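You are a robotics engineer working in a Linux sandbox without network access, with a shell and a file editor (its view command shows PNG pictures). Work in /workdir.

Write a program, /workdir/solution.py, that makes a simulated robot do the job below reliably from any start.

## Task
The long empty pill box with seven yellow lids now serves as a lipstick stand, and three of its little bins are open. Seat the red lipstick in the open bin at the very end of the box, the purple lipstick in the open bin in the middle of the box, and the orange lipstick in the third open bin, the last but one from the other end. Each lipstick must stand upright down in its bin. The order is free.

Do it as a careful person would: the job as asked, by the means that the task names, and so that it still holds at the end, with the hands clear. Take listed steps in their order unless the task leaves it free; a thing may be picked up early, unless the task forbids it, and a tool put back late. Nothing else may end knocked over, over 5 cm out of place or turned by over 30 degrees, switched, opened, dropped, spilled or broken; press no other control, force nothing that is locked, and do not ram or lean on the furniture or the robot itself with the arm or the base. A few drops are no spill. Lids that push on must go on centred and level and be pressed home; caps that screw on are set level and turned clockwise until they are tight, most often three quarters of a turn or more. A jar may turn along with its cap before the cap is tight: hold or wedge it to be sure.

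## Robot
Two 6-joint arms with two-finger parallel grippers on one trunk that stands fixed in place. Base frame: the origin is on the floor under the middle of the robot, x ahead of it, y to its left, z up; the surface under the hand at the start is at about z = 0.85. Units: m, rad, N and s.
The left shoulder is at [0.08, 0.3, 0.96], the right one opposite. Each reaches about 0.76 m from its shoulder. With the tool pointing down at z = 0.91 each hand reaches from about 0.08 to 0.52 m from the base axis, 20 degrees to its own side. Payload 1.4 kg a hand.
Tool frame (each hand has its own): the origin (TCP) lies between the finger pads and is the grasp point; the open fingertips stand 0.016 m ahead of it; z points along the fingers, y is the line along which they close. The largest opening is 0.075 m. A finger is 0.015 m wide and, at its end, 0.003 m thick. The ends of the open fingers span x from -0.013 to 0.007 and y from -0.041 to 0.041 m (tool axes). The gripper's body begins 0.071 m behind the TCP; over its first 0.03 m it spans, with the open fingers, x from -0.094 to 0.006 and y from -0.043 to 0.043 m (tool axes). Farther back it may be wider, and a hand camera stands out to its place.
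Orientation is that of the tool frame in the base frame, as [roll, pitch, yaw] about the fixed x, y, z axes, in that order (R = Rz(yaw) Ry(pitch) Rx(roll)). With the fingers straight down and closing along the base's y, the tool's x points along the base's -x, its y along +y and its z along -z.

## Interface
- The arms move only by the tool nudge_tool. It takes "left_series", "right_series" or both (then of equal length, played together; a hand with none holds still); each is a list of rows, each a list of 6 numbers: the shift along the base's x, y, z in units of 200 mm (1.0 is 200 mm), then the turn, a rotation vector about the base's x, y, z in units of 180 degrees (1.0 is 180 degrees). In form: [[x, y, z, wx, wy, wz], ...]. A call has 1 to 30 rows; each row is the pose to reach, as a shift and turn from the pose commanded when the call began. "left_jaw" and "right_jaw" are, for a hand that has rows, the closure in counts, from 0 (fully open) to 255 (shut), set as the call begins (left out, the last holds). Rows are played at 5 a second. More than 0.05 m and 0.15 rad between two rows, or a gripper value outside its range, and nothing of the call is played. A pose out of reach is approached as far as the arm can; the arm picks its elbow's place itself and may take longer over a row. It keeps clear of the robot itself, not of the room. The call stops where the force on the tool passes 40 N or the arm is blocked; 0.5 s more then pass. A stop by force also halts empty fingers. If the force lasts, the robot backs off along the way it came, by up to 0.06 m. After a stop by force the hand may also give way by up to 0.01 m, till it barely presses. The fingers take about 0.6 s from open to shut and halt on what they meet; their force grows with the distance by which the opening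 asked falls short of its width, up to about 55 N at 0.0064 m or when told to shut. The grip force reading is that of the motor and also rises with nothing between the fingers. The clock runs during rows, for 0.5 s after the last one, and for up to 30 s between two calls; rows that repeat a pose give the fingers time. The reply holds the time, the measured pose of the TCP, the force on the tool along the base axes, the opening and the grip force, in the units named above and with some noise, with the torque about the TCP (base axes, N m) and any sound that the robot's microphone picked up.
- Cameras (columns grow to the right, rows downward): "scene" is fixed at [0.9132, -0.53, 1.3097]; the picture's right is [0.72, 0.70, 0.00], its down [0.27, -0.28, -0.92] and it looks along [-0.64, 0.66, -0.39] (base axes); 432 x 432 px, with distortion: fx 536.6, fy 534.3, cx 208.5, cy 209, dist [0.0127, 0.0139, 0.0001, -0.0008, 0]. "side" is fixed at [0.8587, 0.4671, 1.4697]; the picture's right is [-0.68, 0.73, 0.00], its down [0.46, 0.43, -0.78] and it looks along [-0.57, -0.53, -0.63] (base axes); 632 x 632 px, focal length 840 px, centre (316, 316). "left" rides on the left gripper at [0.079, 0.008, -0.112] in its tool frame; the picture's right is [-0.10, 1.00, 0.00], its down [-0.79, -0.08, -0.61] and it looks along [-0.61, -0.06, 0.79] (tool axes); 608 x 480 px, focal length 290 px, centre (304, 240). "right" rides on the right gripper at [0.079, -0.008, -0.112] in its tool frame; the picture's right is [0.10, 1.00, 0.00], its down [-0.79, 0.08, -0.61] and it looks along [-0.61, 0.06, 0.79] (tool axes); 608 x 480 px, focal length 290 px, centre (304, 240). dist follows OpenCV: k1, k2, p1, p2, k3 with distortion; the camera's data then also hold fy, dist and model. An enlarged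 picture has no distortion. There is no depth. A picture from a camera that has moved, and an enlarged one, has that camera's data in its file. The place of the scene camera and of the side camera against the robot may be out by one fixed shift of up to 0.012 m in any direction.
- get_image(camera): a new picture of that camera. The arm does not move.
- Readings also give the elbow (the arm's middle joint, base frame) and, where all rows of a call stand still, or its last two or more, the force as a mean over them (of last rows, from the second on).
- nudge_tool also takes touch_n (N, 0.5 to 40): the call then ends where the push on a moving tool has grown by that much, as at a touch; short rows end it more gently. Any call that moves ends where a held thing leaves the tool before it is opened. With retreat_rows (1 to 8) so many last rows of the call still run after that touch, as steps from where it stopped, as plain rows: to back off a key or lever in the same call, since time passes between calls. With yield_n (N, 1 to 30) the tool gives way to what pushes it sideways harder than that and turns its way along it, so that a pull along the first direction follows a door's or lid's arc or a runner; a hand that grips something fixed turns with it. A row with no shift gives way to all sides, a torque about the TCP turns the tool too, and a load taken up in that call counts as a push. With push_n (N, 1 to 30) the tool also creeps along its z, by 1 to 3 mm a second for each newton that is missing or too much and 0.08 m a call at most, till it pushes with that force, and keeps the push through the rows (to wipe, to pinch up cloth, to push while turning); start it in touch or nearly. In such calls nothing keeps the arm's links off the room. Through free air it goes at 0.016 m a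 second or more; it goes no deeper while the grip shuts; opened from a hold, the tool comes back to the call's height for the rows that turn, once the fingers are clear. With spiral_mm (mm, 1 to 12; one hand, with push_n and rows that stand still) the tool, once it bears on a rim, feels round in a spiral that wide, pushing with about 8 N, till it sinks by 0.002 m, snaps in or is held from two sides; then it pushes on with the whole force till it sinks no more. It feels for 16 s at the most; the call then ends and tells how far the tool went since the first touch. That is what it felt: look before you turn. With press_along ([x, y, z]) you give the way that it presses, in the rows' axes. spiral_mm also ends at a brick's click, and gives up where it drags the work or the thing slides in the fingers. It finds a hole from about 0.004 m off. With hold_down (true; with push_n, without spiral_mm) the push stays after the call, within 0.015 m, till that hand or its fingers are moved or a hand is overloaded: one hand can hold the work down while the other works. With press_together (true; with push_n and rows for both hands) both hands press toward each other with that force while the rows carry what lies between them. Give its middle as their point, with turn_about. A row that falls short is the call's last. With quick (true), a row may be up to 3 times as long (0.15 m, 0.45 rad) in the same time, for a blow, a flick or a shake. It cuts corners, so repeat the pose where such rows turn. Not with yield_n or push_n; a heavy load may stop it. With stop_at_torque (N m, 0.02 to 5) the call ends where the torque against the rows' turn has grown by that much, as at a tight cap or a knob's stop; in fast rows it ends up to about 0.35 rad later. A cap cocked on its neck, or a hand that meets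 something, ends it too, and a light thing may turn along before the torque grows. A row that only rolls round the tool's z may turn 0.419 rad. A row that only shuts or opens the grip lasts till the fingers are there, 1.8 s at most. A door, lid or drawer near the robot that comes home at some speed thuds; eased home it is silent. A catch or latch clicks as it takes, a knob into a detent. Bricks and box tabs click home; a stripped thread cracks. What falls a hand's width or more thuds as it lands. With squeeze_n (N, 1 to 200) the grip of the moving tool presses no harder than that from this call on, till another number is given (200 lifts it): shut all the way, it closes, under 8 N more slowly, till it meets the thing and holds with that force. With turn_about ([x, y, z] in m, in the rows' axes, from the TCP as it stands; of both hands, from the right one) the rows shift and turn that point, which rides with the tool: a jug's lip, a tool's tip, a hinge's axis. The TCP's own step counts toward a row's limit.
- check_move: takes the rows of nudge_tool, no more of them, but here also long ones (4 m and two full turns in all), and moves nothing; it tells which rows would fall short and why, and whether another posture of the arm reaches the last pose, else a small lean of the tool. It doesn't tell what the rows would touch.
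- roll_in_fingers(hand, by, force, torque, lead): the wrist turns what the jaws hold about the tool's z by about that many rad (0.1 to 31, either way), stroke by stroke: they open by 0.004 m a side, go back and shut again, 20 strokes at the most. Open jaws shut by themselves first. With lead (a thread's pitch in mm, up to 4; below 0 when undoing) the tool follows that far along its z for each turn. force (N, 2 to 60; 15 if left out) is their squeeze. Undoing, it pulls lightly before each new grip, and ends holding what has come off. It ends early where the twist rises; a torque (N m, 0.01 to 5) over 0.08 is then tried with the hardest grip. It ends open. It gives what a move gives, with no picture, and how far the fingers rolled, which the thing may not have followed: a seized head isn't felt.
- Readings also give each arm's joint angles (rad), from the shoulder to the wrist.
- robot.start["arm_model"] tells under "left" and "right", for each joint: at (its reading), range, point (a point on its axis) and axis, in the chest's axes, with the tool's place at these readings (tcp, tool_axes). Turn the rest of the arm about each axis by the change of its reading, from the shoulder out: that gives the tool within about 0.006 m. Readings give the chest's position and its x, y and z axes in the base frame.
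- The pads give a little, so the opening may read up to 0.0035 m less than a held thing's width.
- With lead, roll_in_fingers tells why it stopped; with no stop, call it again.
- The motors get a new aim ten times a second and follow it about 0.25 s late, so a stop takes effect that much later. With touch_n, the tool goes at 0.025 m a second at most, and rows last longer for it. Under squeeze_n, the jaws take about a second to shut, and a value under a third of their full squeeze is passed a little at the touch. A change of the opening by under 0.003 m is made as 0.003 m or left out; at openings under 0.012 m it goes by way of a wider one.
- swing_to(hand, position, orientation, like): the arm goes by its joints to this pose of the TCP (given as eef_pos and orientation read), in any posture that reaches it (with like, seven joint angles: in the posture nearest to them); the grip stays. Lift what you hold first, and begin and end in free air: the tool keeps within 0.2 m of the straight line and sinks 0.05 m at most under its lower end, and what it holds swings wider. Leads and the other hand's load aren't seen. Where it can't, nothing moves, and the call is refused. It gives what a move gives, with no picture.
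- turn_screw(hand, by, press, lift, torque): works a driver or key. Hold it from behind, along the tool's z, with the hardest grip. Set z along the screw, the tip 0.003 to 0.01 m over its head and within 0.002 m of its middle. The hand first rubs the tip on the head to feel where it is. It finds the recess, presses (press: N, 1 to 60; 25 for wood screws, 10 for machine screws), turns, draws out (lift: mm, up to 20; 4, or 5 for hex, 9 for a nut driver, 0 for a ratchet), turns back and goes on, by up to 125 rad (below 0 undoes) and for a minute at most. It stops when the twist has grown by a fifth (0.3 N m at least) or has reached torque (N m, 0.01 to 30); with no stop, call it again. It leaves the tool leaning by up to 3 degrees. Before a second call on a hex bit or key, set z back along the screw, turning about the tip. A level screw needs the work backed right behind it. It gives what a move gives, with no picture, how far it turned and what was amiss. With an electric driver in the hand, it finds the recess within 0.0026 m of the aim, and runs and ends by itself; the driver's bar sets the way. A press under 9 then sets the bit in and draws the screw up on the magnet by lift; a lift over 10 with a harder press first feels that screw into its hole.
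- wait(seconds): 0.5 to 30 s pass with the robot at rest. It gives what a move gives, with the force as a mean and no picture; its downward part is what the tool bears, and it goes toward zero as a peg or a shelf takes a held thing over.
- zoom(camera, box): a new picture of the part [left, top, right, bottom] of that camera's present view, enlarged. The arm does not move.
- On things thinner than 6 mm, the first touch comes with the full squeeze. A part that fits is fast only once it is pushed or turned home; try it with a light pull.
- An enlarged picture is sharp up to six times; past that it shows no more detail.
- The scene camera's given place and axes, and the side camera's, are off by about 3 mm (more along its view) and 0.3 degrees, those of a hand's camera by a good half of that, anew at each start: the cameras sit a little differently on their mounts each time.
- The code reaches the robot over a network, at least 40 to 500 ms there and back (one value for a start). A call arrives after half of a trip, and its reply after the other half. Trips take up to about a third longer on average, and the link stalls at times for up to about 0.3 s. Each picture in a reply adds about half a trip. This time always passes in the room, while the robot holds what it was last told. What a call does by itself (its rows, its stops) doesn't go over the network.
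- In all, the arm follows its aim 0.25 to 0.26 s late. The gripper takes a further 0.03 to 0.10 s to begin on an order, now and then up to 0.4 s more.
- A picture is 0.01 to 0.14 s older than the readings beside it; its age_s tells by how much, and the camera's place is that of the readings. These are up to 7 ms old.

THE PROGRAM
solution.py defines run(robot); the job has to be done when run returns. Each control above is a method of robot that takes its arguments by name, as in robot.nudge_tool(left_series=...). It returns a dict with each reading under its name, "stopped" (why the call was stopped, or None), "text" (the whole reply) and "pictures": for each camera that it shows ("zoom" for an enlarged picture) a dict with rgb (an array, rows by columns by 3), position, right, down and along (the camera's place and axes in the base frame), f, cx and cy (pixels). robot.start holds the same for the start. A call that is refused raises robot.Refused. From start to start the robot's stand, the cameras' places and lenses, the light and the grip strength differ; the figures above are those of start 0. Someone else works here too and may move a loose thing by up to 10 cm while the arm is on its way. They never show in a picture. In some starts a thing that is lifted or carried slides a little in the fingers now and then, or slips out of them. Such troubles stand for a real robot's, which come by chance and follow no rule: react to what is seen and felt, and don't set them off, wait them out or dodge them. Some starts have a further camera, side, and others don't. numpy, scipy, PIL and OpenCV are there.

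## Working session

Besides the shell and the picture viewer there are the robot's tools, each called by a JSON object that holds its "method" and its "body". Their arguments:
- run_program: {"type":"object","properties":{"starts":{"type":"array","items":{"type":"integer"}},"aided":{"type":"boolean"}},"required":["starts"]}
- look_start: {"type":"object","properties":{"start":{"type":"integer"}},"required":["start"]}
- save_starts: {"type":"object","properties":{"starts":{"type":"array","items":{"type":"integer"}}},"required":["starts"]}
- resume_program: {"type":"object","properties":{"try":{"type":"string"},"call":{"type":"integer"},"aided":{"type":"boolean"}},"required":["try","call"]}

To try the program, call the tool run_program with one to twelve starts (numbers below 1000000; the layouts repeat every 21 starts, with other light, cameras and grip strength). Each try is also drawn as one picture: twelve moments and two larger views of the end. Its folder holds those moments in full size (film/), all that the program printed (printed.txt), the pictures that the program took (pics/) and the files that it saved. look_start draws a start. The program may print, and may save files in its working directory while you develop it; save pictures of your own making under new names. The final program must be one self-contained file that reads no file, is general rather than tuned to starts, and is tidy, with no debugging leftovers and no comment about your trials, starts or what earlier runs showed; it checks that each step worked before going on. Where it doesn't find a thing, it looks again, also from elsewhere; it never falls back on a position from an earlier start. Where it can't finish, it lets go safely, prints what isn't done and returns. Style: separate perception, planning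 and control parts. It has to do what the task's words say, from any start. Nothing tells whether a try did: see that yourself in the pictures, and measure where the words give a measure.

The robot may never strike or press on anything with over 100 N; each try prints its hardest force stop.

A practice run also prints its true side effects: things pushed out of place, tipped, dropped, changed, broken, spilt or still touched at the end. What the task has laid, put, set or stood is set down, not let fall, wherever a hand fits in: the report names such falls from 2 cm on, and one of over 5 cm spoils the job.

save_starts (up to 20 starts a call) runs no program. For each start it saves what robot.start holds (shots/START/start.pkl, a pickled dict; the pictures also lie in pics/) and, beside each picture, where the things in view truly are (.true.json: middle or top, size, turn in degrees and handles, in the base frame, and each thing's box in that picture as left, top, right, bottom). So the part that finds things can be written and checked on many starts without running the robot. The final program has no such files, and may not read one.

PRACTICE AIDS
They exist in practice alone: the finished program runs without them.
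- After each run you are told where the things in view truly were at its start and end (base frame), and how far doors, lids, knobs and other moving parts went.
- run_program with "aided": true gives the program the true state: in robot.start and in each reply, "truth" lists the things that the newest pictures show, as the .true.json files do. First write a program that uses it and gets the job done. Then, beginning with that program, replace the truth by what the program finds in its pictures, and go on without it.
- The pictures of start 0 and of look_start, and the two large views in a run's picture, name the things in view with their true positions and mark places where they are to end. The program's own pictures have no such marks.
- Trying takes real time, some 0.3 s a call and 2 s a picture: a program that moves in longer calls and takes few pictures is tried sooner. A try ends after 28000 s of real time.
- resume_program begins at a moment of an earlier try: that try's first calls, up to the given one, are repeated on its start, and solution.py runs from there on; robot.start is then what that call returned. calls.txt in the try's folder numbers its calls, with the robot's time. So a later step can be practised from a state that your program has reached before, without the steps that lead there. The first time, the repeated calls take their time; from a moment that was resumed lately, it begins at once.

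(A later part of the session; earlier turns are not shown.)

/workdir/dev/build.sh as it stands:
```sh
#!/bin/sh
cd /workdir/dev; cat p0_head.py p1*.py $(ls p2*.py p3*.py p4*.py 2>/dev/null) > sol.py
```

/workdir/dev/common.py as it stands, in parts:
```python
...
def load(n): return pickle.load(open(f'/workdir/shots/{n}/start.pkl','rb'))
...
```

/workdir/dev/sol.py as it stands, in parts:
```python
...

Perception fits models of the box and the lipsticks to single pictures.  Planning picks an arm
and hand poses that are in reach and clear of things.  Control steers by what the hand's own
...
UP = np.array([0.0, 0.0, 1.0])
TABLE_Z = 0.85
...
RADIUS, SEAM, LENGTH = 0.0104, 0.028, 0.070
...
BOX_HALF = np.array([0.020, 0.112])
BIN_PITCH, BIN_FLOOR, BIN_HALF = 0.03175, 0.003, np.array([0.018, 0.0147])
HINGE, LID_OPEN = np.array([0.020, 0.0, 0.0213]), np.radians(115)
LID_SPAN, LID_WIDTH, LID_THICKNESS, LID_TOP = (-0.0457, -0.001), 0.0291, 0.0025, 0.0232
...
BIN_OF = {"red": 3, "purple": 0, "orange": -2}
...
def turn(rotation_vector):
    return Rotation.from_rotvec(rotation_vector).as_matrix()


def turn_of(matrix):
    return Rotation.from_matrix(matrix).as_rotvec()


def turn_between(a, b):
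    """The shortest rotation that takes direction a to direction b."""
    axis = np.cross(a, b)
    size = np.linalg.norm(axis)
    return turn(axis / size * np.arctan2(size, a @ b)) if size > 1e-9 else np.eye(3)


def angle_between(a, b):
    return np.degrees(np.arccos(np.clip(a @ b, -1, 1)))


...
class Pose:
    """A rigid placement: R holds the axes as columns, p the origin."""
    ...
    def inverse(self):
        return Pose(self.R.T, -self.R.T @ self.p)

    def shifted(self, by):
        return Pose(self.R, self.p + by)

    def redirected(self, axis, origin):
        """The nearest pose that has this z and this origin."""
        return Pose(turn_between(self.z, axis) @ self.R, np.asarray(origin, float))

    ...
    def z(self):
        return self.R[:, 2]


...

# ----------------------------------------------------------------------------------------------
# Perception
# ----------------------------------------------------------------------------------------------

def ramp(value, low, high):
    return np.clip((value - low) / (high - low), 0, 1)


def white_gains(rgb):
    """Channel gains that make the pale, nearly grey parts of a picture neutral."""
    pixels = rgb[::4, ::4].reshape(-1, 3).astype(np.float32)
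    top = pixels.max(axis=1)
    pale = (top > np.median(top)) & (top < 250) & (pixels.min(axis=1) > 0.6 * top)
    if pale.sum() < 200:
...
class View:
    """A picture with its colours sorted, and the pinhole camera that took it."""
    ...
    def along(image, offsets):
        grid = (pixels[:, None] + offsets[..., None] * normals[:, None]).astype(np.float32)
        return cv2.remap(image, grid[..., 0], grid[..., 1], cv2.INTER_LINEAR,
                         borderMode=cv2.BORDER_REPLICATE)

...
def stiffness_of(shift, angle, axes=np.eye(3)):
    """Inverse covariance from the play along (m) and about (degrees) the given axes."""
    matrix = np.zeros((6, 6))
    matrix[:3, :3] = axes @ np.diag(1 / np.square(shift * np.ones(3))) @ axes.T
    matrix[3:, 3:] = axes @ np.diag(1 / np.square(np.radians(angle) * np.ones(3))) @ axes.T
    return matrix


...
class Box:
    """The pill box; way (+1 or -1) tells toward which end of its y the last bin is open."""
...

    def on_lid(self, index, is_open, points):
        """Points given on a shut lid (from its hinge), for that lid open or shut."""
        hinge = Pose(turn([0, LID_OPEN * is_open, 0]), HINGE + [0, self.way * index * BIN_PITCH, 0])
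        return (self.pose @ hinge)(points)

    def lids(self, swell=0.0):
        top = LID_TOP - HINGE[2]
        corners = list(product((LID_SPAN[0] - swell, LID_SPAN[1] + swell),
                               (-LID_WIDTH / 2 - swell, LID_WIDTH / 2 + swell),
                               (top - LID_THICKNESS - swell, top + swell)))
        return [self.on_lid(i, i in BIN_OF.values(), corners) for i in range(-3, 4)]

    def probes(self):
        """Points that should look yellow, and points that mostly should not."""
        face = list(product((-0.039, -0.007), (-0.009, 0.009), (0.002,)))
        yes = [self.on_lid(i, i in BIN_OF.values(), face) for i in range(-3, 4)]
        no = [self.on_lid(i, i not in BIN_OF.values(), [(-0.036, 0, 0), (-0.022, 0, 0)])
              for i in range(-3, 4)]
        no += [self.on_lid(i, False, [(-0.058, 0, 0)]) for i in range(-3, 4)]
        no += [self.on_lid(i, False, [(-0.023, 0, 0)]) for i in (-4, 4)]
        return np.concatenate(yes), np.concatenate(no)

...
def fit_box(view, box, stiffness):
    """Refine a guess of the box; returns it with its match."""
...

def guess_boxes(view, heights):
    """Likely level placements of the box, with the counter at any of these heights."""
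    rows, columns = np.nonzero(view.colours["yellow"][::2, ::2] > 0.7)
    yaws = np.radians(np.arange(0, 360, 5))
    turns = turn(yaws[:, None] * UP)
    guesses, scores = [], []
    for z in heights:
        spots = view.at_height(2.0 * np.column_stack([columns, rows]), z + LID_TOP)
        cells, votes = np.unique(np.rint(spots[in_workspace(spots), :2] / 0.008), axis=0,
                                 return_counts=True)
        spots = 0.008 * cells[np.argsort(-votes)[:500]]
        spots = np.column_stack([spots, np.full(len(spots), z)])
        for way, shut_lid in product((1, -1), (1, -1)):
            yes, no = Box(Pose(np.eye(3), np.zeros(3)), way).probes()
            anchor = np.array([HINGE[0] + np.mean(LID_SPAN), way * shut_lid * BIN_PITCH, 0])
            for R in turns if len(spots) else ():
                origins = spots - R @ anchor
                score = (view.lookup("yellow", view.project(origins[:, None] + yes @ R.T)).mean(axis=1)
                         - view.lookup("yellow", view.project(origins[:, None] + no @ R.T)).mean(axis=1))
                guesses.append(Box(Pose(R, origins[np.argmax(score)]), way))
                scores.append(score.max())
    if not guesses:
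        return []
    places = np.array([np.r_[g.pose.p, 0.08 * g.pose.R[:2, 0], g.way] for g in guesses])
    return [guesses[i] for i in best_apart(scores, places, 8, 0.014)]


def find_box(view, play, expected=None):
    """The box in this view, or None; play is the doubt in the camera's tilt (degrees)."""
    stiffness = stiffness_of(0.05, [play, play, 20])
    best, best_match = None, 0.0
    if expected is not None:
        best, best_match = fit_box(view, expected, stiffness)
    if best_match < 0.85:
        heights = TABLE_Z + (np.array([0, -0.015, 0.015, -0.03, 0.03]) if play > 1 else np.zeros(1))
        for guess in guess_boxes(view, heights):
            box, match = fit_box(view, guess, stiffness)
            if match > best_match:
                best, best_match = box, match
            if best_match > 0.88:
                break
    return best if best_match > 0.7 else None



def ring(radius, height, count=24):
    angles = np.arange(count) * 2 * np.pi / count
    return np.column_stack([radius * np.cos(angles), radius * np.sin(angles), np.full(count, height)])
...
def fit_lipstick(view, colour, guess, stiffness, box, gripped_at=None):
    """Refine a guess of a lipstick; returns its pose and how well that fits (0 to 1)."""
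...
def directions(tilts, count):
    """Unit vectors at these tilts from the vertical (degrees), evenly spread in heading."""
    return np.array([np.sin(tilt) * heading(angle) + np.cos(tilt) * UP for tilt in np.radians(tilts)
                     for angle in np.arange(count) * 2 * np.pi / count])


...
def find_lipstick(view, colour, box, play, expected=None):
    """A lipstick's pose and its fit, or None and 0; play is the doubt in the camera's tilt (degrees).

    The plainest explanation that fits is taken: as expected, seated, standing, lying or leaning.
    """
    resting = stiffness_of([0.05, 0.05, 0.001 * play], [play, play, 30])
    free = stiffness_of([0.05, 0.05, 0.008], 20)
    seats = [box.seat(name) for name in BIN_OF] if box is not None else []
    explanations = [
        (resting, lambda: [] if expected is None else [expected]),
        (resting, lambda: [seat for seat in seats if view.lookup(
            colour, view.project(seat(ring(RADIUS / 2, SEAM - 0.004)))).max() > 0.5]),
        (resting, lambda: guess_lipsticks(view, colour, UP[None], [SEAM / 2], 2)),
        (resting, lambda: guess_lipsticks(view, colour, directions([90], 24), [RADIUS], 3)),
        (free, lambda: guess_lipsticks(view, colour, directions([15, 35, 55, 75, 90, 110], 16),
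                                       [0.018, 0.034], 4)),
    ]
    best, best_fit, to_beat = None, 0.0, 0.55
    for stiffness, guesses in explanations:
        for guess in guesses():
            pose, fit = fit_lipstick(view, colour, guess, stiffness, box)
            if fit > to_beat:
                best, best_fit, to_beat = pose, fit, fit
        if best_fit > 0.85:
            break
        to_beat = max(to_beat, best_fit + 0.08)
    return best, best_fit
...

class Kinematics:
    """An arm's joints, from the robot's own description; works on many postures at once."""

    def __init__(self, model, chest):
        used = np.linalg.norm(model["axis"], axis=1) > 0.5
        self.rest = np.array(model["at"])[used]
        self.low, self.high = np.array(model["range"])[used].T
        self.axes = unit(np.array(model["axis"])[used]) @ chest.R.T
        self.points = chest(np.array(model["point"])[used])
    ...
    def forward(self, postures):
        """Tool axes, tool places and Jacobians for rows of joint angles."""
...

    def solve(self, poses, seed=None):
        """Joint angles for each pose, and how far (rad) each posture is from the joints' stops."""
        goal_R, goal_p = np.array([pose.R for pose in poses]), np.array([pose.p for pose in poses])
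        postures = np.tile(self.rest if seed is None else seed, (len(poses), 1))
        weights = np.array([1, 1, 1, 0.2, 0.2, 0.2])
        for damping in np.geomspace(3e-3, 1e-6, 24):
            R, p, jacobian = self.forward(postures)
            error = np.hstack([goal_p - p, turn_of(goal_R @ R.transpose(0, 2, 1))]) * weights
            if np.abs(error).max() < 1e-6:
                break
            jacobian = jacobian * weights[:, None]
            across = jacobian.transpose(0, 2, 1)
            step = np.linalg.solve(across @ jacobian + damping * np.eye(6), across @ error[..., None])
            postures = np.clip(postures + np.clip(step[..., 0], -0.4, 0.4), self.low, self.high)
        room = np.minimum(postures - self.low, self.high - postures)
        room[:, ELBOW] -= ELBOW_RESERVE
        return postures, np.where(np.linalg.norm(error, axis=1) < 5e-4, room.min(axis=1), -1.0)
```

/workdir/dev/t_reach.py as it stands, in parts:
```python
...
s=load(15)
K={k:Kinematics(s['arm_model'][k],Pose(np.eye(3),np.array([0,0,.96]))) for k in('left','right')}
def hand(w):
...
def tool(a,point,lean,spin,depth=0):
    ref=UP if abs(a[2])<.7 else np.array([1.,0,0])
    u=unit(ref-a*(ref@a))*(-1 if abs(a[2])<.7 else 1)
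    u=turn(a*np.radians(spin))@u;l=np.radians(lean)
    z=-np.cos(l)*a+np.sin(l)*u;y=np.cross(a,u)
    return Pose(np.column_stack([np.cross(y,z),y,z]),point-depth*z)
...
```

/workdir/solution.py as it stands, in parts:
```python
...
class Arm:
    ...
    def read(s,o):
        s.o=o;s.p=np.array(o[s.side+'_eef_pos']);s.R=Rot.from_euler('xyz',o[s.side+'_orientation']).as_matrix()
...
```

View /workdir/view/v1.png

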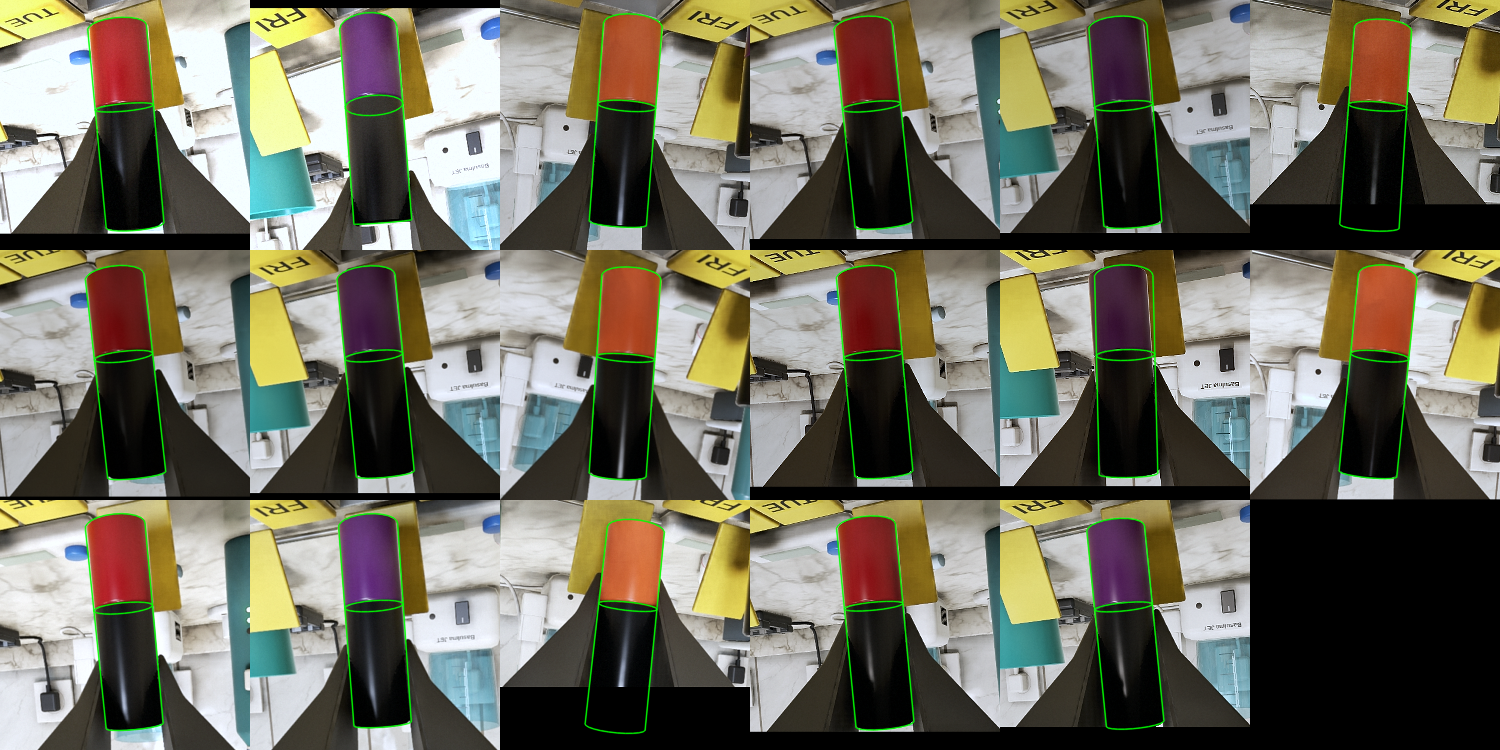

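```bash
cd /workdir/dev; python - <<'E'
s=open('p1_percept.py').read()
i=s.index('def find_box')
s=s[:i]+'''def find_box(view, play, expected=None):
    """The box in this view, or None; play is the doubt in the camera's tilt (degrees)."""
    stiffness = stiffness_of(0.05, [play, play, 20])
    best, to_beat = None, 0.7
    if expected is not None:
        box, match = fit_box(view, expected, stiffness)
        if match > 0.8:
            return box
        if match > to_beat:
            best, to_beat = box, match + 0.05
    heights = np.array([0, -0.015, 0.015, -0.03, 0.03]) if play > 1 else np.zeros(1)
    for guess in guess_boxes(view, TABLE_Z + heights, (1, -1) if expected is None else (expected.way,)):
        box, match = fit_box(view, guess, stiffness)
        if match > to_beat:
            best, to_beat = box, match
        if match > 0.88:
            break
    return best

'''
s=s.replace("def guess_boxes(view, heights):","def guess_boxes(view, heights, ways):").replace("for way, shut_lid in product((1, -1), (1, -1)):","for way, shut_lid in product(ways, (1, -1)):")
open('p1_percept.py','w').write(s)
s=open('p1_percept_b.py').read()
s=s.replace("resting = stiffness_of([0.05, 0.05, 0.001 * play], [play, play, 30])","resting = stiffness_of([0.05, 0.05, 0.0005 * play ** 2], [play, play, 30])")
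s+='''

def find_held(view, colour, expected, tool, box):
    """The pose of a lipstick in the fingers, where it may have slid or swung; None if it is not seen."""
    slips = sorted(product((0, 1, -1, 2, -2), repeat=2), key=np.linalg.norm)
    best, to_beat = None, 0.55
    for slide, swing in slips:
        R = turn(0.25 * swing * tool.R[:, 1])
        guess = Pose(R, tool.p - R @ tool.p) @ expected.shifted(0.008 * slide * expected.z)
        stiffness = stiffness_of([0.002, 0.002, 0.02], 3, guess.R)
        pose, fit = fit_lipstick(view, colour, guess, stiffness, box, (tool.p - guess.p) @ guess.z)
        if fit > to_beat:
            best, to_beat = pose, fit + 0.03
        if fit > 0.82:
            break
    return best


def levelling(box, pivot):
    """The correction, turning about pivot, that puts a box as it was seen level on the counter."""
    R = turn_between(box.pose.z, UP)
    turned = Pose(R, pivot - R @ pivot)
    return turned.shifted((TABLE_Z - turned(box.pose.p)[2]) * UP)


class Scene:
    """What is known of the box, of the lipsticks at rest and of free spots on the counter."""

    def __init__(self):
        self.box, self.lipsticks, self.spots = None, {}, []

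    def move_box(self, box):
        """Take in a new sighting of the box; what stands in it goes along."""
        for colour, pose in self.lipsticks.items():
            if np.all(np.abs(self.box.pose.inverse()(pose.p)[:2]) < BOX_HALF):
                self.lipsticks[colour] = box.pose @ self.box.pose.inverse() @ pose
        self.box = box

    def is_seated(self, colour):
        if colour not in self.lipsticks:
            return False
        off = self.box.seat(colour).inverse() @ self.lipsticks[colour]
        return np.all(np.abs(off.p) < [0.015, 0.010, 0.006]) and angle_between(off.z, UP) < 9

    def note_spots(self):
        """Where lipsticks stand on the counter, and just beside, there is room to set one down."""
        for pose in self.lipsticks.values():
            if angle_between(pose.z, UP) < 10 and abs(pose.p[2] - TABLE_Z) < 0.002:
                for aside in (0, -0.06, 0.06):
                    spot = np.array([pose.p[0], pose.p[1] + aside, TABLE_Z])
                    if all(np.linalg.norm(spot - other) > 0.03 for other in self.spots):
                        self.spots.append(spot)
'''
open('p1_percept_b.py','w').write(s)

s=open('p2_plan.py').read()
i=s.index('class Kinematics')
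s='''

# ----------------------------------------------------------------------------------------------
# Planning
# ----------------------------------------------------------------------------------------------

GRIP_HEIGHT = 0.052              # on the cap, so that the fingers stay well above the lids
OPENINGS = (0.050, 0.034)        # the narrow one is for tight places
STANDOFF = 0.10                  # the hand comes in and backs out this far along its fingers
ELBOW, ELBOW_RESERVE = 2, 0.4    # the elbow is kept this far (rad) from straight


'''+s[i:]
s=s.replace("def solve(self, poses, seed=None):","def solve(self, poses):").replace("np.tile(self.rest if seed is None else seed, (len(poses), 1))","np.tile(self.rest, (len(poses), 1))")
s=s.rstrip('\n')+'''


def hand_shape(opening):
    """Spheres (x, y, z, radius in the tool frame) that fill the hand and its camera."""
    finger = ((0.0145, -0.006, 0.001, 0.003), (0.008, -0.011, 0.005, 0.004),
              (-0.005, -0.017, 0.004, 0.007), (-0.025, -0.030, 0.001, 0.012),
              (-0.045, -0.047, -0.002, 0.018), (-0.060, -0.080, -0.005, 0.024))
    spheres = [(x, side * (opening + thickness) / 2, z, thickness / 2) for z, low, high, thickness in finger
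               for x in np.linspace(low, high, 3) for side in (1, -1)]
    spheres += [(x, y, -0.086, 0.016) for x in np.linspace(-0.08, -0.008, 4) for y in (-0.028, 0, 0.028)]
    spheres += [(-0.045, 0, z, 0.036) for z in np.linspace(-0.12, -0.24, 5)] + [(-0.083, 0, -0.11, 0.02)]
    spheres += [(x, 0, -0.13, 0.008) for x in np.linspace(0, 0.07, 6)] + [(0.085, 0, -0.122, 0.021)]
    return np.array(spheres)


def lipstick_shape(pose):
    middles = pose(np.linspace(RADIUS, LENGTH - RADIUS, 5)[:, None] * UP)
    return np.column_stack([middles, np.full(len(middles), RADIUS + 0.002)])


def clearances(scene, poses, shape, but):
    """How far a shape at each pose stays above the counter, and from all things but one lipstick."""
    R, p = np.array([pose.R for pose in poses]), np.array([pose.p for pose in poses])
    points = shape[:, :3] @ R.transpose(0, 2, 1) + p[:, None]

    def from_block(pose, low, high):
        local = pose.inverse()(points)
        return np.linalg.norm(local - np.clip(local, low, high), axis=-1)

    box = scene.box
    gaps = [from_block(box.pose, [HINGE[0] + LID_SPAN[0], -BOX_HALF[1], 0], [*BOX_HALF, LID_TOP])]
    gaps += [from_block(box.hinge(index, True), [LID_SPAN[0], -LID_WIDTH / 2, -0.001],
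                        [0, LID_WIDTH / 2, 0.002]) for index in BIN_OF.values()]
    gaps += [from_block(pose, [0, 0, 0.005], [0, 0, LENGTH - 0.005]) - RADIUS
             for colour, pose in scene.lipsticks.items() if colour != but]
    # What lies behind the box and the lipsticks is not surveyed, so the hand keeps out of there.
    farthest = max(np.concatenate(box.lids() + [pose.p[None] for pose in scene.lipsticks.values()])[:, 0])
    gaps.append(np.maximum(farthest + 0.04 - points[..., 0], points[..., 2] - TABLE_Z - 0.22))
    return ((points[..., 2] - TABLE_Z - shape[:, 3]).min(axis=1),
            (np.min(gaps, axis=0) - shape[:, 3]).min(axis=1))


def grip_at(lean, depth):
    """The tool's pose in a lipstick's frame.

    The fingers lean this far (degrees) from the way down the lipstick; a positive lean has the
    camera on the foot's side.  The TCP stops short of the lipstick's axis by depth.
    """
    return Pose(turn([0, np.radians(180 - lean), 0]), np.array([-np.sign(lean) * depth, 0, GRIP_HEIGHT]))


def spun(pose, step=10):
    """The pose in all its turns about its own z."""
    return [Pose(pose.R @ R, pose.p) for R in turn(np.radians(np.arange(0, 360, step))[:, None] * UP)]


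def backed(tool, distance):
    return tool.shifted(-distance * tool.z)


@dataclass
class Reach:
    """One way for a hand to hold a lipstick that is at rest."""
    hand: "Hand"
    resting: Pose
    grip: Pose
    opening: float
    score: float


def reaches(scene, hand, colour, restings, grip, opening):
    """The ways to hold a lipstick at any of these poses with this grip, the best first."""
    tools = [resting @ grip for resting in restings]
    shape = hand_shape(opening)
    swept = np.vstack([shape - [0, 0, back, 0] for back in (0, 0.025, 0.05)])
    above, apart = clearances(scene, tools, swept, colour) if tools else (np.zeros(0),) * 2
    clear = np.flatnonzero((above > 0.001) & (apart > 0.002))
    if not len(clear):
        return []
    postures, room = hand.solve([tools[i] for i in clear] + [backed(tools[i], STANDOFF) for i in clear])
    room = room.reshape(2, -1).min(axis=0)
    bend = np.square(postures[:len(clear), -2:] - [np.pi / 2, 0]).sum(axis=1)
    askew = np.array([1 - (tools[i].R[:, 1] @ scene.box.pose.R[:, 1]) ** 2 for i in clear])
    scores = (ramp(room, 0, 0.35) + ramp(above[clear], 0, 0.025) + ramp(apart[clear], 0, 0.015)
              - 0.15 * bend - 0.3 * askew)
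    return [Reach(hand, restings[clear[k]], grip, opening, scores[k])
            for k in np.argsort(-scores) if room[k] > 0.08]


def destinations(scene, hands, colour):
    """Lists of poses to put a lipstick: in its bin, else standing, else lying handy for standing it up."""
    def roomy(poses):
        return [pose for pose in poses if clearances(
            scene, [pose], lipstick_shape(Pose(np.eye(3), np.zeros(3))), colour)[1][0] > 0.025]

    seat = scene.box.seat(colour)
    taken = any(np.linalg.norm(lipstick_shape(pose)[:, :2] - seat.p[:2], axis=1).min() < 0.02
                for other, pose in scene.lipsticks.items() if other != colour)
    yield [] if taken else spun(seat)
    yield [turned for pose in roomy(Pose(np.eye(3), spot) for spot in scene.spots) for turned in spun(pose, 15)]
    lying = roomy(Pose(np.column_stack([UP, np.cross(axis, UP), axis]), spot + RADIUS * UP - axis * LENGTH / 2)
                  for spot in scene.spots for axis in directions([90], 24))
    handy = [reach.resting for hand in hands
             for reach in reaches(scene, hand, colour, lying, grip_at(-45, 0.009), OPENINGS[0])[:24]]
    yield [turned for pose in handy for turned in spun(pose, 180)]


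def plan_pick(scene, hands, colour):
    """How to take a lipstick so that it can be put at the best destination; None if there is no way."""
    pose = scene.lipsticks[colour]
    upright = angle_between(pose.z, UP) < 30
    grips = [grip_at(lean, 0.0 if upright else 0.009) for lean in range(-140, 141, 5)]
    for opening in OPENINGS:
        picks = [found[0] for hand, grip in product(hands, grips)
                 if (found := reaches(scene, hand, colour, spun(pose), grip, opening))]
        for restings in destinations(scene, hands, colour) if picks else ():
            pairs = [(pick.score + puts[0].score, pick) for pick in picks
                     if (puts := reaches(scene, pick.hand, colour, restings, pick.grip, opening))]
            if pairs:
                return max(pairs, key=lambda pair: pair[0])[1]
    return None


def plan_put(scene, hands, hand, colour, grip):
    """Where and how to put the lipstick that a hand holds; None if there is no way."""
    for restings, opening in ((r, o) for r in destinations(scene, hands, colour) for o in OPENINGS):
        if puts := reaches(scene, hand, colour, restings, grip, opening):
            return puts[0]
    return None


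def plan_path(scene, hand, goal, shape):
    """Poses that take a shape on the hand to the goal, rising no more than it takes to pass clear."""
    def gap(poses):
        return min(each.min() for each in clearances(scene, poses, shape, None))

    wanted = min(0.02, gap([hand.pose, goal]) - 0.003)
    best, best_gap = None, -np.inf
    for level in TABLE_Z + np.array([0, 0.11, 0.14, 0.18, 0.23]):
        ends = [pose.shifted(max(level - pose.p[2], 0) * UP) for pose in (hand.pose, goal)]
        postures = hand.solve(ends)[0]
        count = 2 + int(np.abs(postures[1] - postures[0]).max() / 0.04)
        path = hand.poses(np.linspace(*postures, count))
        if gap(path) > best_gap:
            best, best_gap = path, gap(path)
        if best_gap > wanted:
            break
    return best + [goal]


def facing(target, lean, azimuth, distance):
    """The tool's pose when it points at a target from some distance, its camera underneath."""
    R = turn(np.radians(azimuth) * UP) @ turn([0, np.radians(180 - lean), 0])
    return backed(Pose(R, np.asarray(target, float)), distance)
'''
open('p2_plan.py','w').write(s)
s=open('p1_percept.py').read()
a=s.index('    def on_lid'); b=s.index('    def lids')
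s=s[:a]+'''    def hinge(self, index, is_open):
        """The frame of a lid: at its hinge, with the box's axes while it is shut."""
        place = HINGE + [0, self.way * index * BIN_PITCH, 0]
        return self.pose @ Pose(turn([0, LID_OPEN * is_open, 0]), place)

'''+s[b:]
s=s.replace("self.on_lid(i, i in BIN_OF.values(), corners)","self.hinge(i, i in BIN_OF.values())(corners)").replace("self.on_lid(i, i in BIN_OF.values(), face)","self.hinge(i, i in BIN_OF.values())(face)")
s=s.replace('''        no = [self.on_lid(i, i not in BIN_OF.values(), [(-0.036, 0, 0), (-0.022, 0, 0)])
              for i in range(-3, 4)]''','''        no = [self.hinge(i, i not in BIN_OF.values())([(-0.036, 0, 0), (-0.022, 0, 0)])
              for i in range(-3, 4)]''').replace("self.on_lid(i, False, [(-0.058, 0, 0)])","self.hinge(i, False)([(-0.058, 0, 0)])").replace("self.on_lid(i, False, [(-0.023, 0, 0)])","self.hinge(i, False)([(-0.023, 0, 0)])")
assert 'on_lid' not in s
open('p1_percept.py','w').write(s)
E
cat > p3_control.py <<'E'


# ----------------------------------------------------------------------------------------------
# Control
# ----------------------------------------------------------------------------------------------

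FULL_OPENING, SQUEEZE = 0.075, 15
FAST, SLOW = 0.025, 0.008                                   # metres a row
JOINT_LAG = np.array([2.5, 10.5, 7.0, 8.0, 4.0, 4.0]) / 1000   # rad by which friction holds each joint back


class Mishap(Exception):
    """A step did not go as planned."""


def subdivided(poses, shift, angle):
    """The poses after the first, with more between so that no step is longer than these."""
    steps = []
    for a, b in zip(poses, poses[1:]):
        move, rotation = b.p - a.p, turn_of(b.R @ a.R.T)
        count = int(max(np.linalg.norm(move) / shift, np.linalg.norm(rotation) / angle)) + 1
        steps += [Pose(turn(rotation * share) @ a.R, a.p + move * share)
                  for share in np.arange(1, count + 1) / count]
    return steps


class Hand:
    """One arm.  Its poses are true ones: the readings, plus the error that its camera has shown."""

    def __init__(self, robot, side):
        self.robot, self.side = robot, side
        self.outward = 1 if side == "left" else -1
        chest = Pose(np.transpose(robot.start["chest axes"]), np.array(robot.start["chest position"]))
        self.kinematics = Kinematics(robot.start["arm_model"][side], chest)
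        self.error_turn, self.error_shift = np.eye(3), np.zeros(3)
        self.take_readings(robot.start)
        self.aim = self.reading

    def take_readings(self, reply):
        self.reading = Pose(Rotation.from_euler("xyz", reply[f"{self.side}_orientation"]).as_matrix(),
                            np.array(reply[f"{self.side}_eef_pos"]))
        self.opening = reply[f"{self.side}_opening"]

    def as_true(self, reading):
        return Pose(self.error_turn @ reading.R, reading.p + self.error_shift)

    def as_read(self, pose):
        return Pose(self.error_turn.T @ pose.R, pose.p - self.error_shift)

    @property
    def pose(self):
        return self.as_true(self.reading)

    def correct(self, correction):
        true = correction @ self.pose
        self.error_turn, self.error_shift = true.R @ self.reading.R.T, true.p - self.reading.p

    def solve(self, poses):
        return self.kinematics.solve([self.as_read(pose) for pose in poses])

    def poses(self, postures):
        return [self.as_true(pose) for pose in self.kinematics.poses(postures)]

    def look(self):
        view = View(self.robot.get_image(camera=self.side)["pictures"][self.side])
        view.camera = self.pose @ self.reading.inverse() @ view.camera
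        return view

    def play(self, aims, **options):
        """Command these poses (as read) one after the other."""
        aims = subdivided([self.aim] + aims, 0.045, 0.14)
        for first in range(0, len(aims), 30):
            batch = aims[first:first + 30]
            rows = [[*((aim.p - self.aim.p) / 0.2).tolist(), *(turn_of(aim.R @ self.aim.R.T) / np.pi).tolist()]
                    for aim in batch]
            try:
                reply = self.robot.nudge_tool(**{f"{self.side}_series": rows}, **options)
            except self.robot.Refused as refusal:
                raise Mishap(f"a move was refused: {refusal}") from refusal
            self.take_readings(reply)
            self.aim = self.reading if reply["stopped"] else batch[-1]
            if reply["stopped"]:
                raise Mishap(reply["stopped"])

    def follow(self, path, speed, **options):
        """Go along a path, leading each joint by what its friction holds it back."""
        steps = [self.reading] + subdivided([self.reading] + [self.as_read(pose) for pose in path], speed, 0.09)
        postures = self.kinematics.solve([self.aim] + steps)[0]
        lead, postures = postures[0] - postures[1], postures[1:]
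        aims = []
        for step, jacobian, motion in zip(steps, self.kinematics.forward(postures)[2],
                                          np.diff(postures, axis=0, append=postures[-1:])):
            way = np.sign(motion) * (np.abs(motion) > 4e-4)
            lead = np.where(way, way * np.clip(way * lead, JOINT_LAG, 2 * JOINT_LAG), lead)
            ahead = jacobian @ lead
            aims.append(Pose(turn(ahead[3:]) @ step.R, step.p + ahead[:3]))
        self.play(aims + aims[-1:], **options)

    def go_to(self, goal, speed=SLOW, within=0.0015):
        for _ in range(3):
            self.follow([goal], speed)
            if np.linalg.norm(goal.p - self.pose.p) < within:
                break

    def lower_until_it_bears(self, most):
        """Sink in small steps until something takes the load; returns whether it did."""
        start = self.pose
        for depth in np.arange(0.004, most + 0.004, 0.004):
            self.follow([start.shifted(-depth * UP)], SLOW)
            if self.pose.p[2] > start.p[2] - depth + 0.003:
                self.play([self.reading] * 2)
                return True
        return False

    def open_to(self, opening):
        counts = int(round(255 * (1 - opening / FULL_OPENING)))
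        self.play([self.aim] * 5, **{f"{self.side}_jaw": counts})

    def shut(self):
        self.play([self.aim] * 7, squeeze_n=SQUEEZE, **{f"{self.side}_jaw": 255})

    @property
    def holds(self):
        return abs(self.opening - 2 * RADIUS) < 0.0055
E
cat > p4_task.py <<'E'


# ----------------------------------------------------------------------------------------------
# The job
# ----------------------------------------------------------------------------------------------

FIXED_PLAY, ROUGH_PLAY, FINE_PLAY = 0.3, 4.0, 0.8   # doubt in a camera's tilt (degrees)
HOVER = 0.036                                       # of the foot over where it is to rest
MOST_ROUNDS = 30


class Job:
    def __init__(self, robot):
        self.robot = robot
        self.hands = [Hand(robot, side) for side in ("left", "right")]
        self.fixed_cameras = [name for name in ("scene", "side") if name in robot.start["pictures"]]
        self.scene = Scene()

    # Looking

    def look(self, hand):
        """A hand's view, levelled by the box where that shows; returns it with its remaining play."""
        view = hand.look()
        box = find_box(view, ROUGH_PLAY, self.scene.box)
        if box is None:
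            return view, ROUGH_PLAY
        correction = levelling(box, hand.pose.p)
        hand.correct(correction)
        view.camera = correction @ view.camera
        self.scene.move_box(Box(correction @ box.pose, box.way))
        return view, FINE_PLAY

    def note_lipsticks(self, view, play, colours):
        """Take in the lipsticks that a view shows clearly; returns their colours."""
        seen = []
        for colour in colours:
            known = self.scene.lipsticks.get(colour)
            pose, fit = find_lipstick(view, colour, self.scene.box, play, known)
            if fit > (0.7 if known is None else 0.8):
                self.scene.lipsticks[colour] = pose
                seen.append(colour)
        return seen

    def survey(self):
        """Find the box and the lipsticks with all cameras, and tie the hands to what they show."""
        views = [(View(self.robot.get_image(camera=name)["pictures"][name]), FIXED_PLAY, None)
                 for name in self.fixed_cameras] + [(hand.look(), ROUGH_PLAY, hand) for hand in self.hands]
        anchored, sightings = False, []
        for view, play, hand in views:
            box = find_box(view, play, self.scene.box)
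            if box is not None:
                if not anchored:
                    self.scene.move_box(Box(levelling(box, box.pose.p) @ box.pose, box.way))
                    anchored = True
                correction = self.scene.box.pose @ box.pose.inverse()
                view.camera, play = correction @ view.camera, min(play, FINE_PLAY)
                if hand is not None:
                    hand.correct(correction)
            sightings += [(colour, *find_lipstick(view, colour, self.scene.box, play)) for colour in BIN_OF
                          if not self.scene.is_seated(colour)]
        for colour, pose, fit in sorted(sightings, key=lambda sighting: sighting[2]):
            if fit > 0.65:
                self.scene.lipsticks[colour] = pose
        if not self.scene.spots:
            self.scene.note_spots()

    def look_from(self, hand, lookout, colours):
        self.travel(hand, lookout)
        return self.note_lipsticks(*self.look(hand), colours)

    def search(self, colour):
        """Look over the counter from several places until a lipstick shows."""
        for offset, hand in product(((-0.06, 0), (-0.08, 0.15), (0.02, 0.12), (-0.08, 0.3)), self.hands):
            target = self.scene.box.pose.p + [offset[0], hand.outward * offset[1], 0]
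            self.look_from(hand, facing(target, 35, -20 * hand.outward, 0.2), [colour])
            self.park(hand)
            if colour in self.scene.lipsticks:
                return

    def inspect(self):
        """Look at the bins from both sides; a lipstick counts as seated only if it is seen so."""
        seen = set()
        for hand in self.hands:
            lookout = facing(self.scene.box.pose.p + 0.03 * UP, 42, -20 * hand.outward, 0.14)
            seen.update(self.look_from(hand, lookout, BIN_OF))
            self.park(hand)
            if self.undone():
                return
        for colour in set(BIN_OF) - seen:
            del self.scene.lipsticks[colour]

    # Moving

    def travel(self, hand, goal, grip=None):
        shape = hand_shape(hand.opening)
        if grip is not None:
            shape = np.vstack([shape, lipstick_shape(grip.inverse())])
        hand.follow(plan_path(self.scene, hand, goal, shape), FAST)

    def park(self, hand):
        goal = facing([0.39, 0.29 * hand.outward, TABLE_Z + 0.16], 35, -40 * hand.outward, 0)
        if np.linalg.norm(hand.pose.p - goal.p) < 0.04:
            return
        if self.scene.box is None:
            hand.follow([hand.pose.shifted(0.1 * UP), goal], FAST)
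        else:
            self.travel(hand, goal)

    def pick_up(self, colour, reach):
        """Come in on a lipstick by sight, grip it and lift it."""
        hand, resting = reach.hand, reach.resting
        hand.open_to(reach.opening)
        self.travel(hand, backed(resting @ reach.grip, STANDOFF))
        view, play = self.look(hand)
        self.note_lipsticks(view, play, set(BIN_OF) - {colour})
        for distance in (0.045, 0.0, 0.0, 0.0, 0.0, None):
            pose, _ = find_lipstick(view, colour, self.scene.box, max(play, 1.5), resting)
            if pose is None:
                del self.scene.lipsticks[colour]
                raise Mishap(f"the {colour} lipstick is not where it was")
            self.scene.lipsticks[colour] = pose
            if np.linalg.norm(pose.p - resting.p) > 0.025 or angle_between(pose.z, resting.z) > 15:
                raise Mishap(f"the {colour} lipstick has moved")
            resting = resting.redirected(pose.z, pose.p)
            miss = hand.pose.inverse()((resting @ reach.grip).p)
            if np.all(np.abs(miss) < [0.003, 0.002, 0.003]):
                break
            if distance is None:
                raise Mishap(f"the fingers do not get round the {colour} lipstick")
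            hand.go_to(backed(resting @ reach.grip, distance))
            view = hand.look()
        grip = resting.inverse() @ hand.pose
        del self.scene.lipsticks[colour]
        hand.shut()
        if not hand.holds:
            raise Mishap(f"the fingers missed the {colour} lipstick")
        hand.follow([hand.pose.shifted(HOVER * UP)], SLOW)
        return grip

    def measure_grip(self, hand, colour, grip):
        """Look at the held lipstick and the box; returns the grip as it is now, and if the box showed."""
        if not hand.holds:
            raise Mishap(f"the {colour} lipstick has left the fingers")
        view, play = self.look(hand)
        self.note_lipsticks(view, play, self.scene.lipsticks.copy())
        expected = hand.pose @ grip.inverse()
        pose = find_held(view, colour, expected, hand.pose, self.scene.box)
        if pose is not None:
            grip = expected.redirected(pose.z, pose.p).inverse() @ hand.pose
        return grip, play == FINE_PLAY

    def line_up(self, hand, colour, grip, resting, on_box):
        """Steer the held lipstick over its place; returns the grip and the place, or None if far off."""
        in_box = self.scene.box.pose.inverse() @ resting
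        for _ in range(6):
            grip, box_seen = self.measure_grip(hand, colour, grip)
            if on_box:
                resting = self.scene.box.pose @ in_box
            goal, held = resting.shifted(HOVER * UP), hand.pose @ grip.inverse()
            miss, tilt = goal.p - held.p, angle_between(goal.z, held.z)
            if (on_box and not box_seen) or np.linalg.norm(miss) > 0.025 or tilt > 12:
                break
            if tilt < 3 and np.all(np.abs(miss) < ([0.002, 0.0015, 0.006] if on_box else 0.01)):
                return grip, resting
            hand.go_to(goal @ grip)
        return grip, None

    def put_down(self, hand, colour, grip):
        """Carry the held lipstick to the best place that its grip allows, and set it down there."""
        for _ in range(5):
            grip, _ = self.measure_grip(hand, colour, grip)
            reach = plan_put(self.scene, self.hands, hand, colour, grip)
            if reach is None:
                break
            on_box = np.allclose(reach.resting.p, self.scene.box.seat(colour).p)
            self.travel(hand, reach.resting.shifted(HOVER * UP) @ grip, grip)
            grip, resting = self.line_up(hand, colour, grip, reach.resting, on_box)
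            if resting is None:
                continue
            hand.go_to(resting.shifted(0.008 * UP) @ grip, within=0.01)
            if hand.lower_until_it_bears(0.03) and (hand.pose @ grip.inverse()).p[2] < resting.p[2] + 0.01:
                self.let_go(hand, colour, reach.opening, resting)
                return
            hand.follow([hand.pose.shifted(HOVER * UP)], SLOW)
        raise Mishap(f"the {colour} lipstick cannot be set down")

    def let_go(self, hand, colour, opening, resting):
        hand.open_to(opening)
        hand.follow([backed(hand.pose, 0.04)], SLOW)
        hand.follow([backed(hand.pose, STANDOFF - 0.04)], FAST)
        view, play = self.look(hand)
        pose, _ = find_lipstick(view, colour, self.scene.box, play, resting)
        if pose is None:
            raise Mishap(f"the {colour} lipstick is not where it was set down")
        self.scene.lipsticks[colour] = pose

    def recover(self, hand):
        """Get a hand free and out of the way after a mishap."""
        hand.follow([hand.pose.shifted(max(TABLE_Z + 0.13 - hand.pose.p[2], 0) * UP)], SLOW)
        self.park(hand)

    # The whole

    def undone(self):
        return [colour for colour in BIN_OF if not self.scene.is_seated(colour)]

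    def move_one(self, colour):
        if colour not in self.scene.lipsticks:
            self.search(colour)
        if colour not in self.scene.lipsticks:
            return
        reach = plan_pick(self.scene, self.hands, colour)
        if reach is None:
            return
        for hand in self.hands:
            if hand is not reach.hand:
                self.park(hand)
        try:
            self.put_down(reach.hand, colour, self.pick_up(colour, reach))
        except Mishap as mishap:
            print(mishap)
            self.recover(reach.hand)
            self.survey()

    def work(self):
        for hand in self.hands:
            self.park(hand)
        self.survey()
        for _ in range(MOST_ROUNDS):
            self.move_one(self.undone()[0])
            if not self.undone():
                for hand in self.hands:
                    self.park(hand)
                self.inspect()
            if not self.undone():
                break


def run(robot):
    job = Job(robot)
    job.work()
    undone = job.undone()
    print(f"Not seated: {', '.join(undone)}." if undone else "All three lipsticks stand in their bins.")
E
./build.sh
cat > t_plan.py <<'E'
from common import *
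from sol import *
import time
class Fake:
    def __init__(s,n): s.start=load(n)
def mk(bx,by):
    sc=Scene();sc.box=Box(Pose(np.eye(3),np.array([bx,by,.85])),1)
    for c,d in zip(BIN_OF,(.12,0,-.12)): sc.lipsticks[c]=Pose(np.eye(3),np.array([bx-.1,by+d,.85]))
    sc.note_spots();return sc
H=[Hand(Fake(0),s) for s in('left','right')]
def show(r):
    if r is None: return 'None'
    t=r.resting@r.grip;z=r.grip.z
    return '%s lean %.0f th %.0f az %.0f at %s ax %s op %.3f sc %.2f room %.2f'%(r.hand.side,np.degrees(np.arctan2(z[0],-z[2])),angle_between(t.z,-UP),np.degrees(np.arctan2(t.z[1],t.z[0])),r.resting.p.round(2),r.resting.z.round(1),r.opening,r.score,r.hand.solve([t])[1][0])
if __name__=='__main__':
  for bx,by in((.58,0),(.58,.05),(.63,.05),(.63,0)):
    sc=mk(bx,by)
    for c in BIN_OF:
        t0=time.time();r=plan_pick(sc,H,c);t1=time.time();p=plan_put(sc,H,r.hand,c,r.grip)
        print(c,show(r),'|',show(p),round(t1-t0,1));sc.lipsticks[c]=p.resting
E
python t_plan.py
```

```text
red left lean 30 th 30 az -10 at [0.48 0.12 0.85] ax [0. 0. 1.] op 0.050 sc 2.98 room 0.98 | left lean 30 th 30 az 0 at [0.58 0.1  0.85] ax [0. 0. 1.] op 0.050 sc 2.97 room 0.38 1.3
purple right lean 45 th 45 az 20 at [0.48 0.   0.85] ax [0. 0. 1.] op 0.050 sc 2.95 room 0.99 | right lean 45 th 45 az 0 at [0.58 0.   0.85] ax [0. 0. 1.] op 0.050 sc 2.94 room 0.51 1.2
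orange right lean 35 th 35 az 10 at [ 0.48 -0.12  0.85] ax [0. 0. 1.] op 0.050 sc 2.98 room 0.90 | right lean 35 th 35 az 0 at [ 0.58 -0.06  0.85] ax [0. 0. 1.] op 0.050 sc 2.97 room 0.46 1.2
red left lean 30 th 30 az -10 at [0.48 0.17 0.85] ax [0. 0. 1.] op 0.050 sc 2.99 room 0.92 | left lean 30 th 30 az 0 at [0.58 0.15 0.85] ax [0. 0. 1.] op 0.050 sc 2.99 room 0.59 1.2
purple left lean 35 th 35 az -10 at [0.48 0.05 0.85] ax [0. 0. 1.] op 0.050 sc 2.97 room 1.03 | left lean 35 th 35 az 0 at [0.58 0.05 0.85] ax [0. 0. 1.] op 0.050 sc 2.96 room 0.38 1.2
orange right lean 40 th 40 az 10 at [ 0.48 -0.07  0.85] ax [0. 0. 1.] op 0.050 sc 2.97 room 0.92 | right lean 40 th 40 az 0 at [ 0.58 -0.01  0.85] ax [0. 0. 1.] op 0.050 sc 2.95 room 0.38 1.3
red left lean 40 th 40 az -10 at [0.53 0.17 0.85] ax [0. 0. 1.] op 0.050 sc 2.99 room 0.93 | left lean 40 th 40 az 0 at [0.63 0.15 0.85] ax [0. 0. 1.] op 0.050 sc 2.99 room 0.55 1.1
purple left lean 50 th 50 az -10 at [0.53 0.05 0.85] ax [0. 0. 1.] op 0.050 sc 2.97 room 0.97 | left lean 50 th 50 az 0 at [0.63 0.05 0.85] ax [0. 0. 1.] op 0.050 sc 2.96 room 0.57 1.1
orange right lean 55 th 55 az 10 at [ 0.53 -0.07  0.85] ax [0. 0. 1.] op 0.050 sc 2.97 room 0.81 | right lean 55 th 55 az 0 at [ 0.63 -0.01  0.85] ax [0. 0. 1.] op 0.050 sc 2.95 room 0.56 1.2
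red left lean 45 th 45 az -10 at [0.53 0.12 0.85] ax [0. 0. 1.] op 0.050 sc 2.98 room 0.90 | left lean 45 th 45 az 0 at [0.63 0.1  0.85] ax [0. 0. 1.] op 0.050 sc 2.98 room 0.58 1.1
purple right lean 55 th 55 az 10 at [0.53 0.   0.85] ax [0. 0. 1.] op 0.050 sc 2.95 room 1.03 | right lean 55 th 55 az 0 at [0.63 0.   0.85] ax [0. 0. 1.] op 0.050 sc 2.95 room 0.48 1.2
orange right lean 45 th 45 az 10 at [ 0.53 -0.12  0.85] ax [0. 0. 1.] op 0.050 sc 2.98 room 0.90 | right lean 45 th 45 az 0 at [ 0.63 -0.06  0.85] ax [0. 0. 1.] op 0.050 sc 2.97 room 0.42 1.2
```

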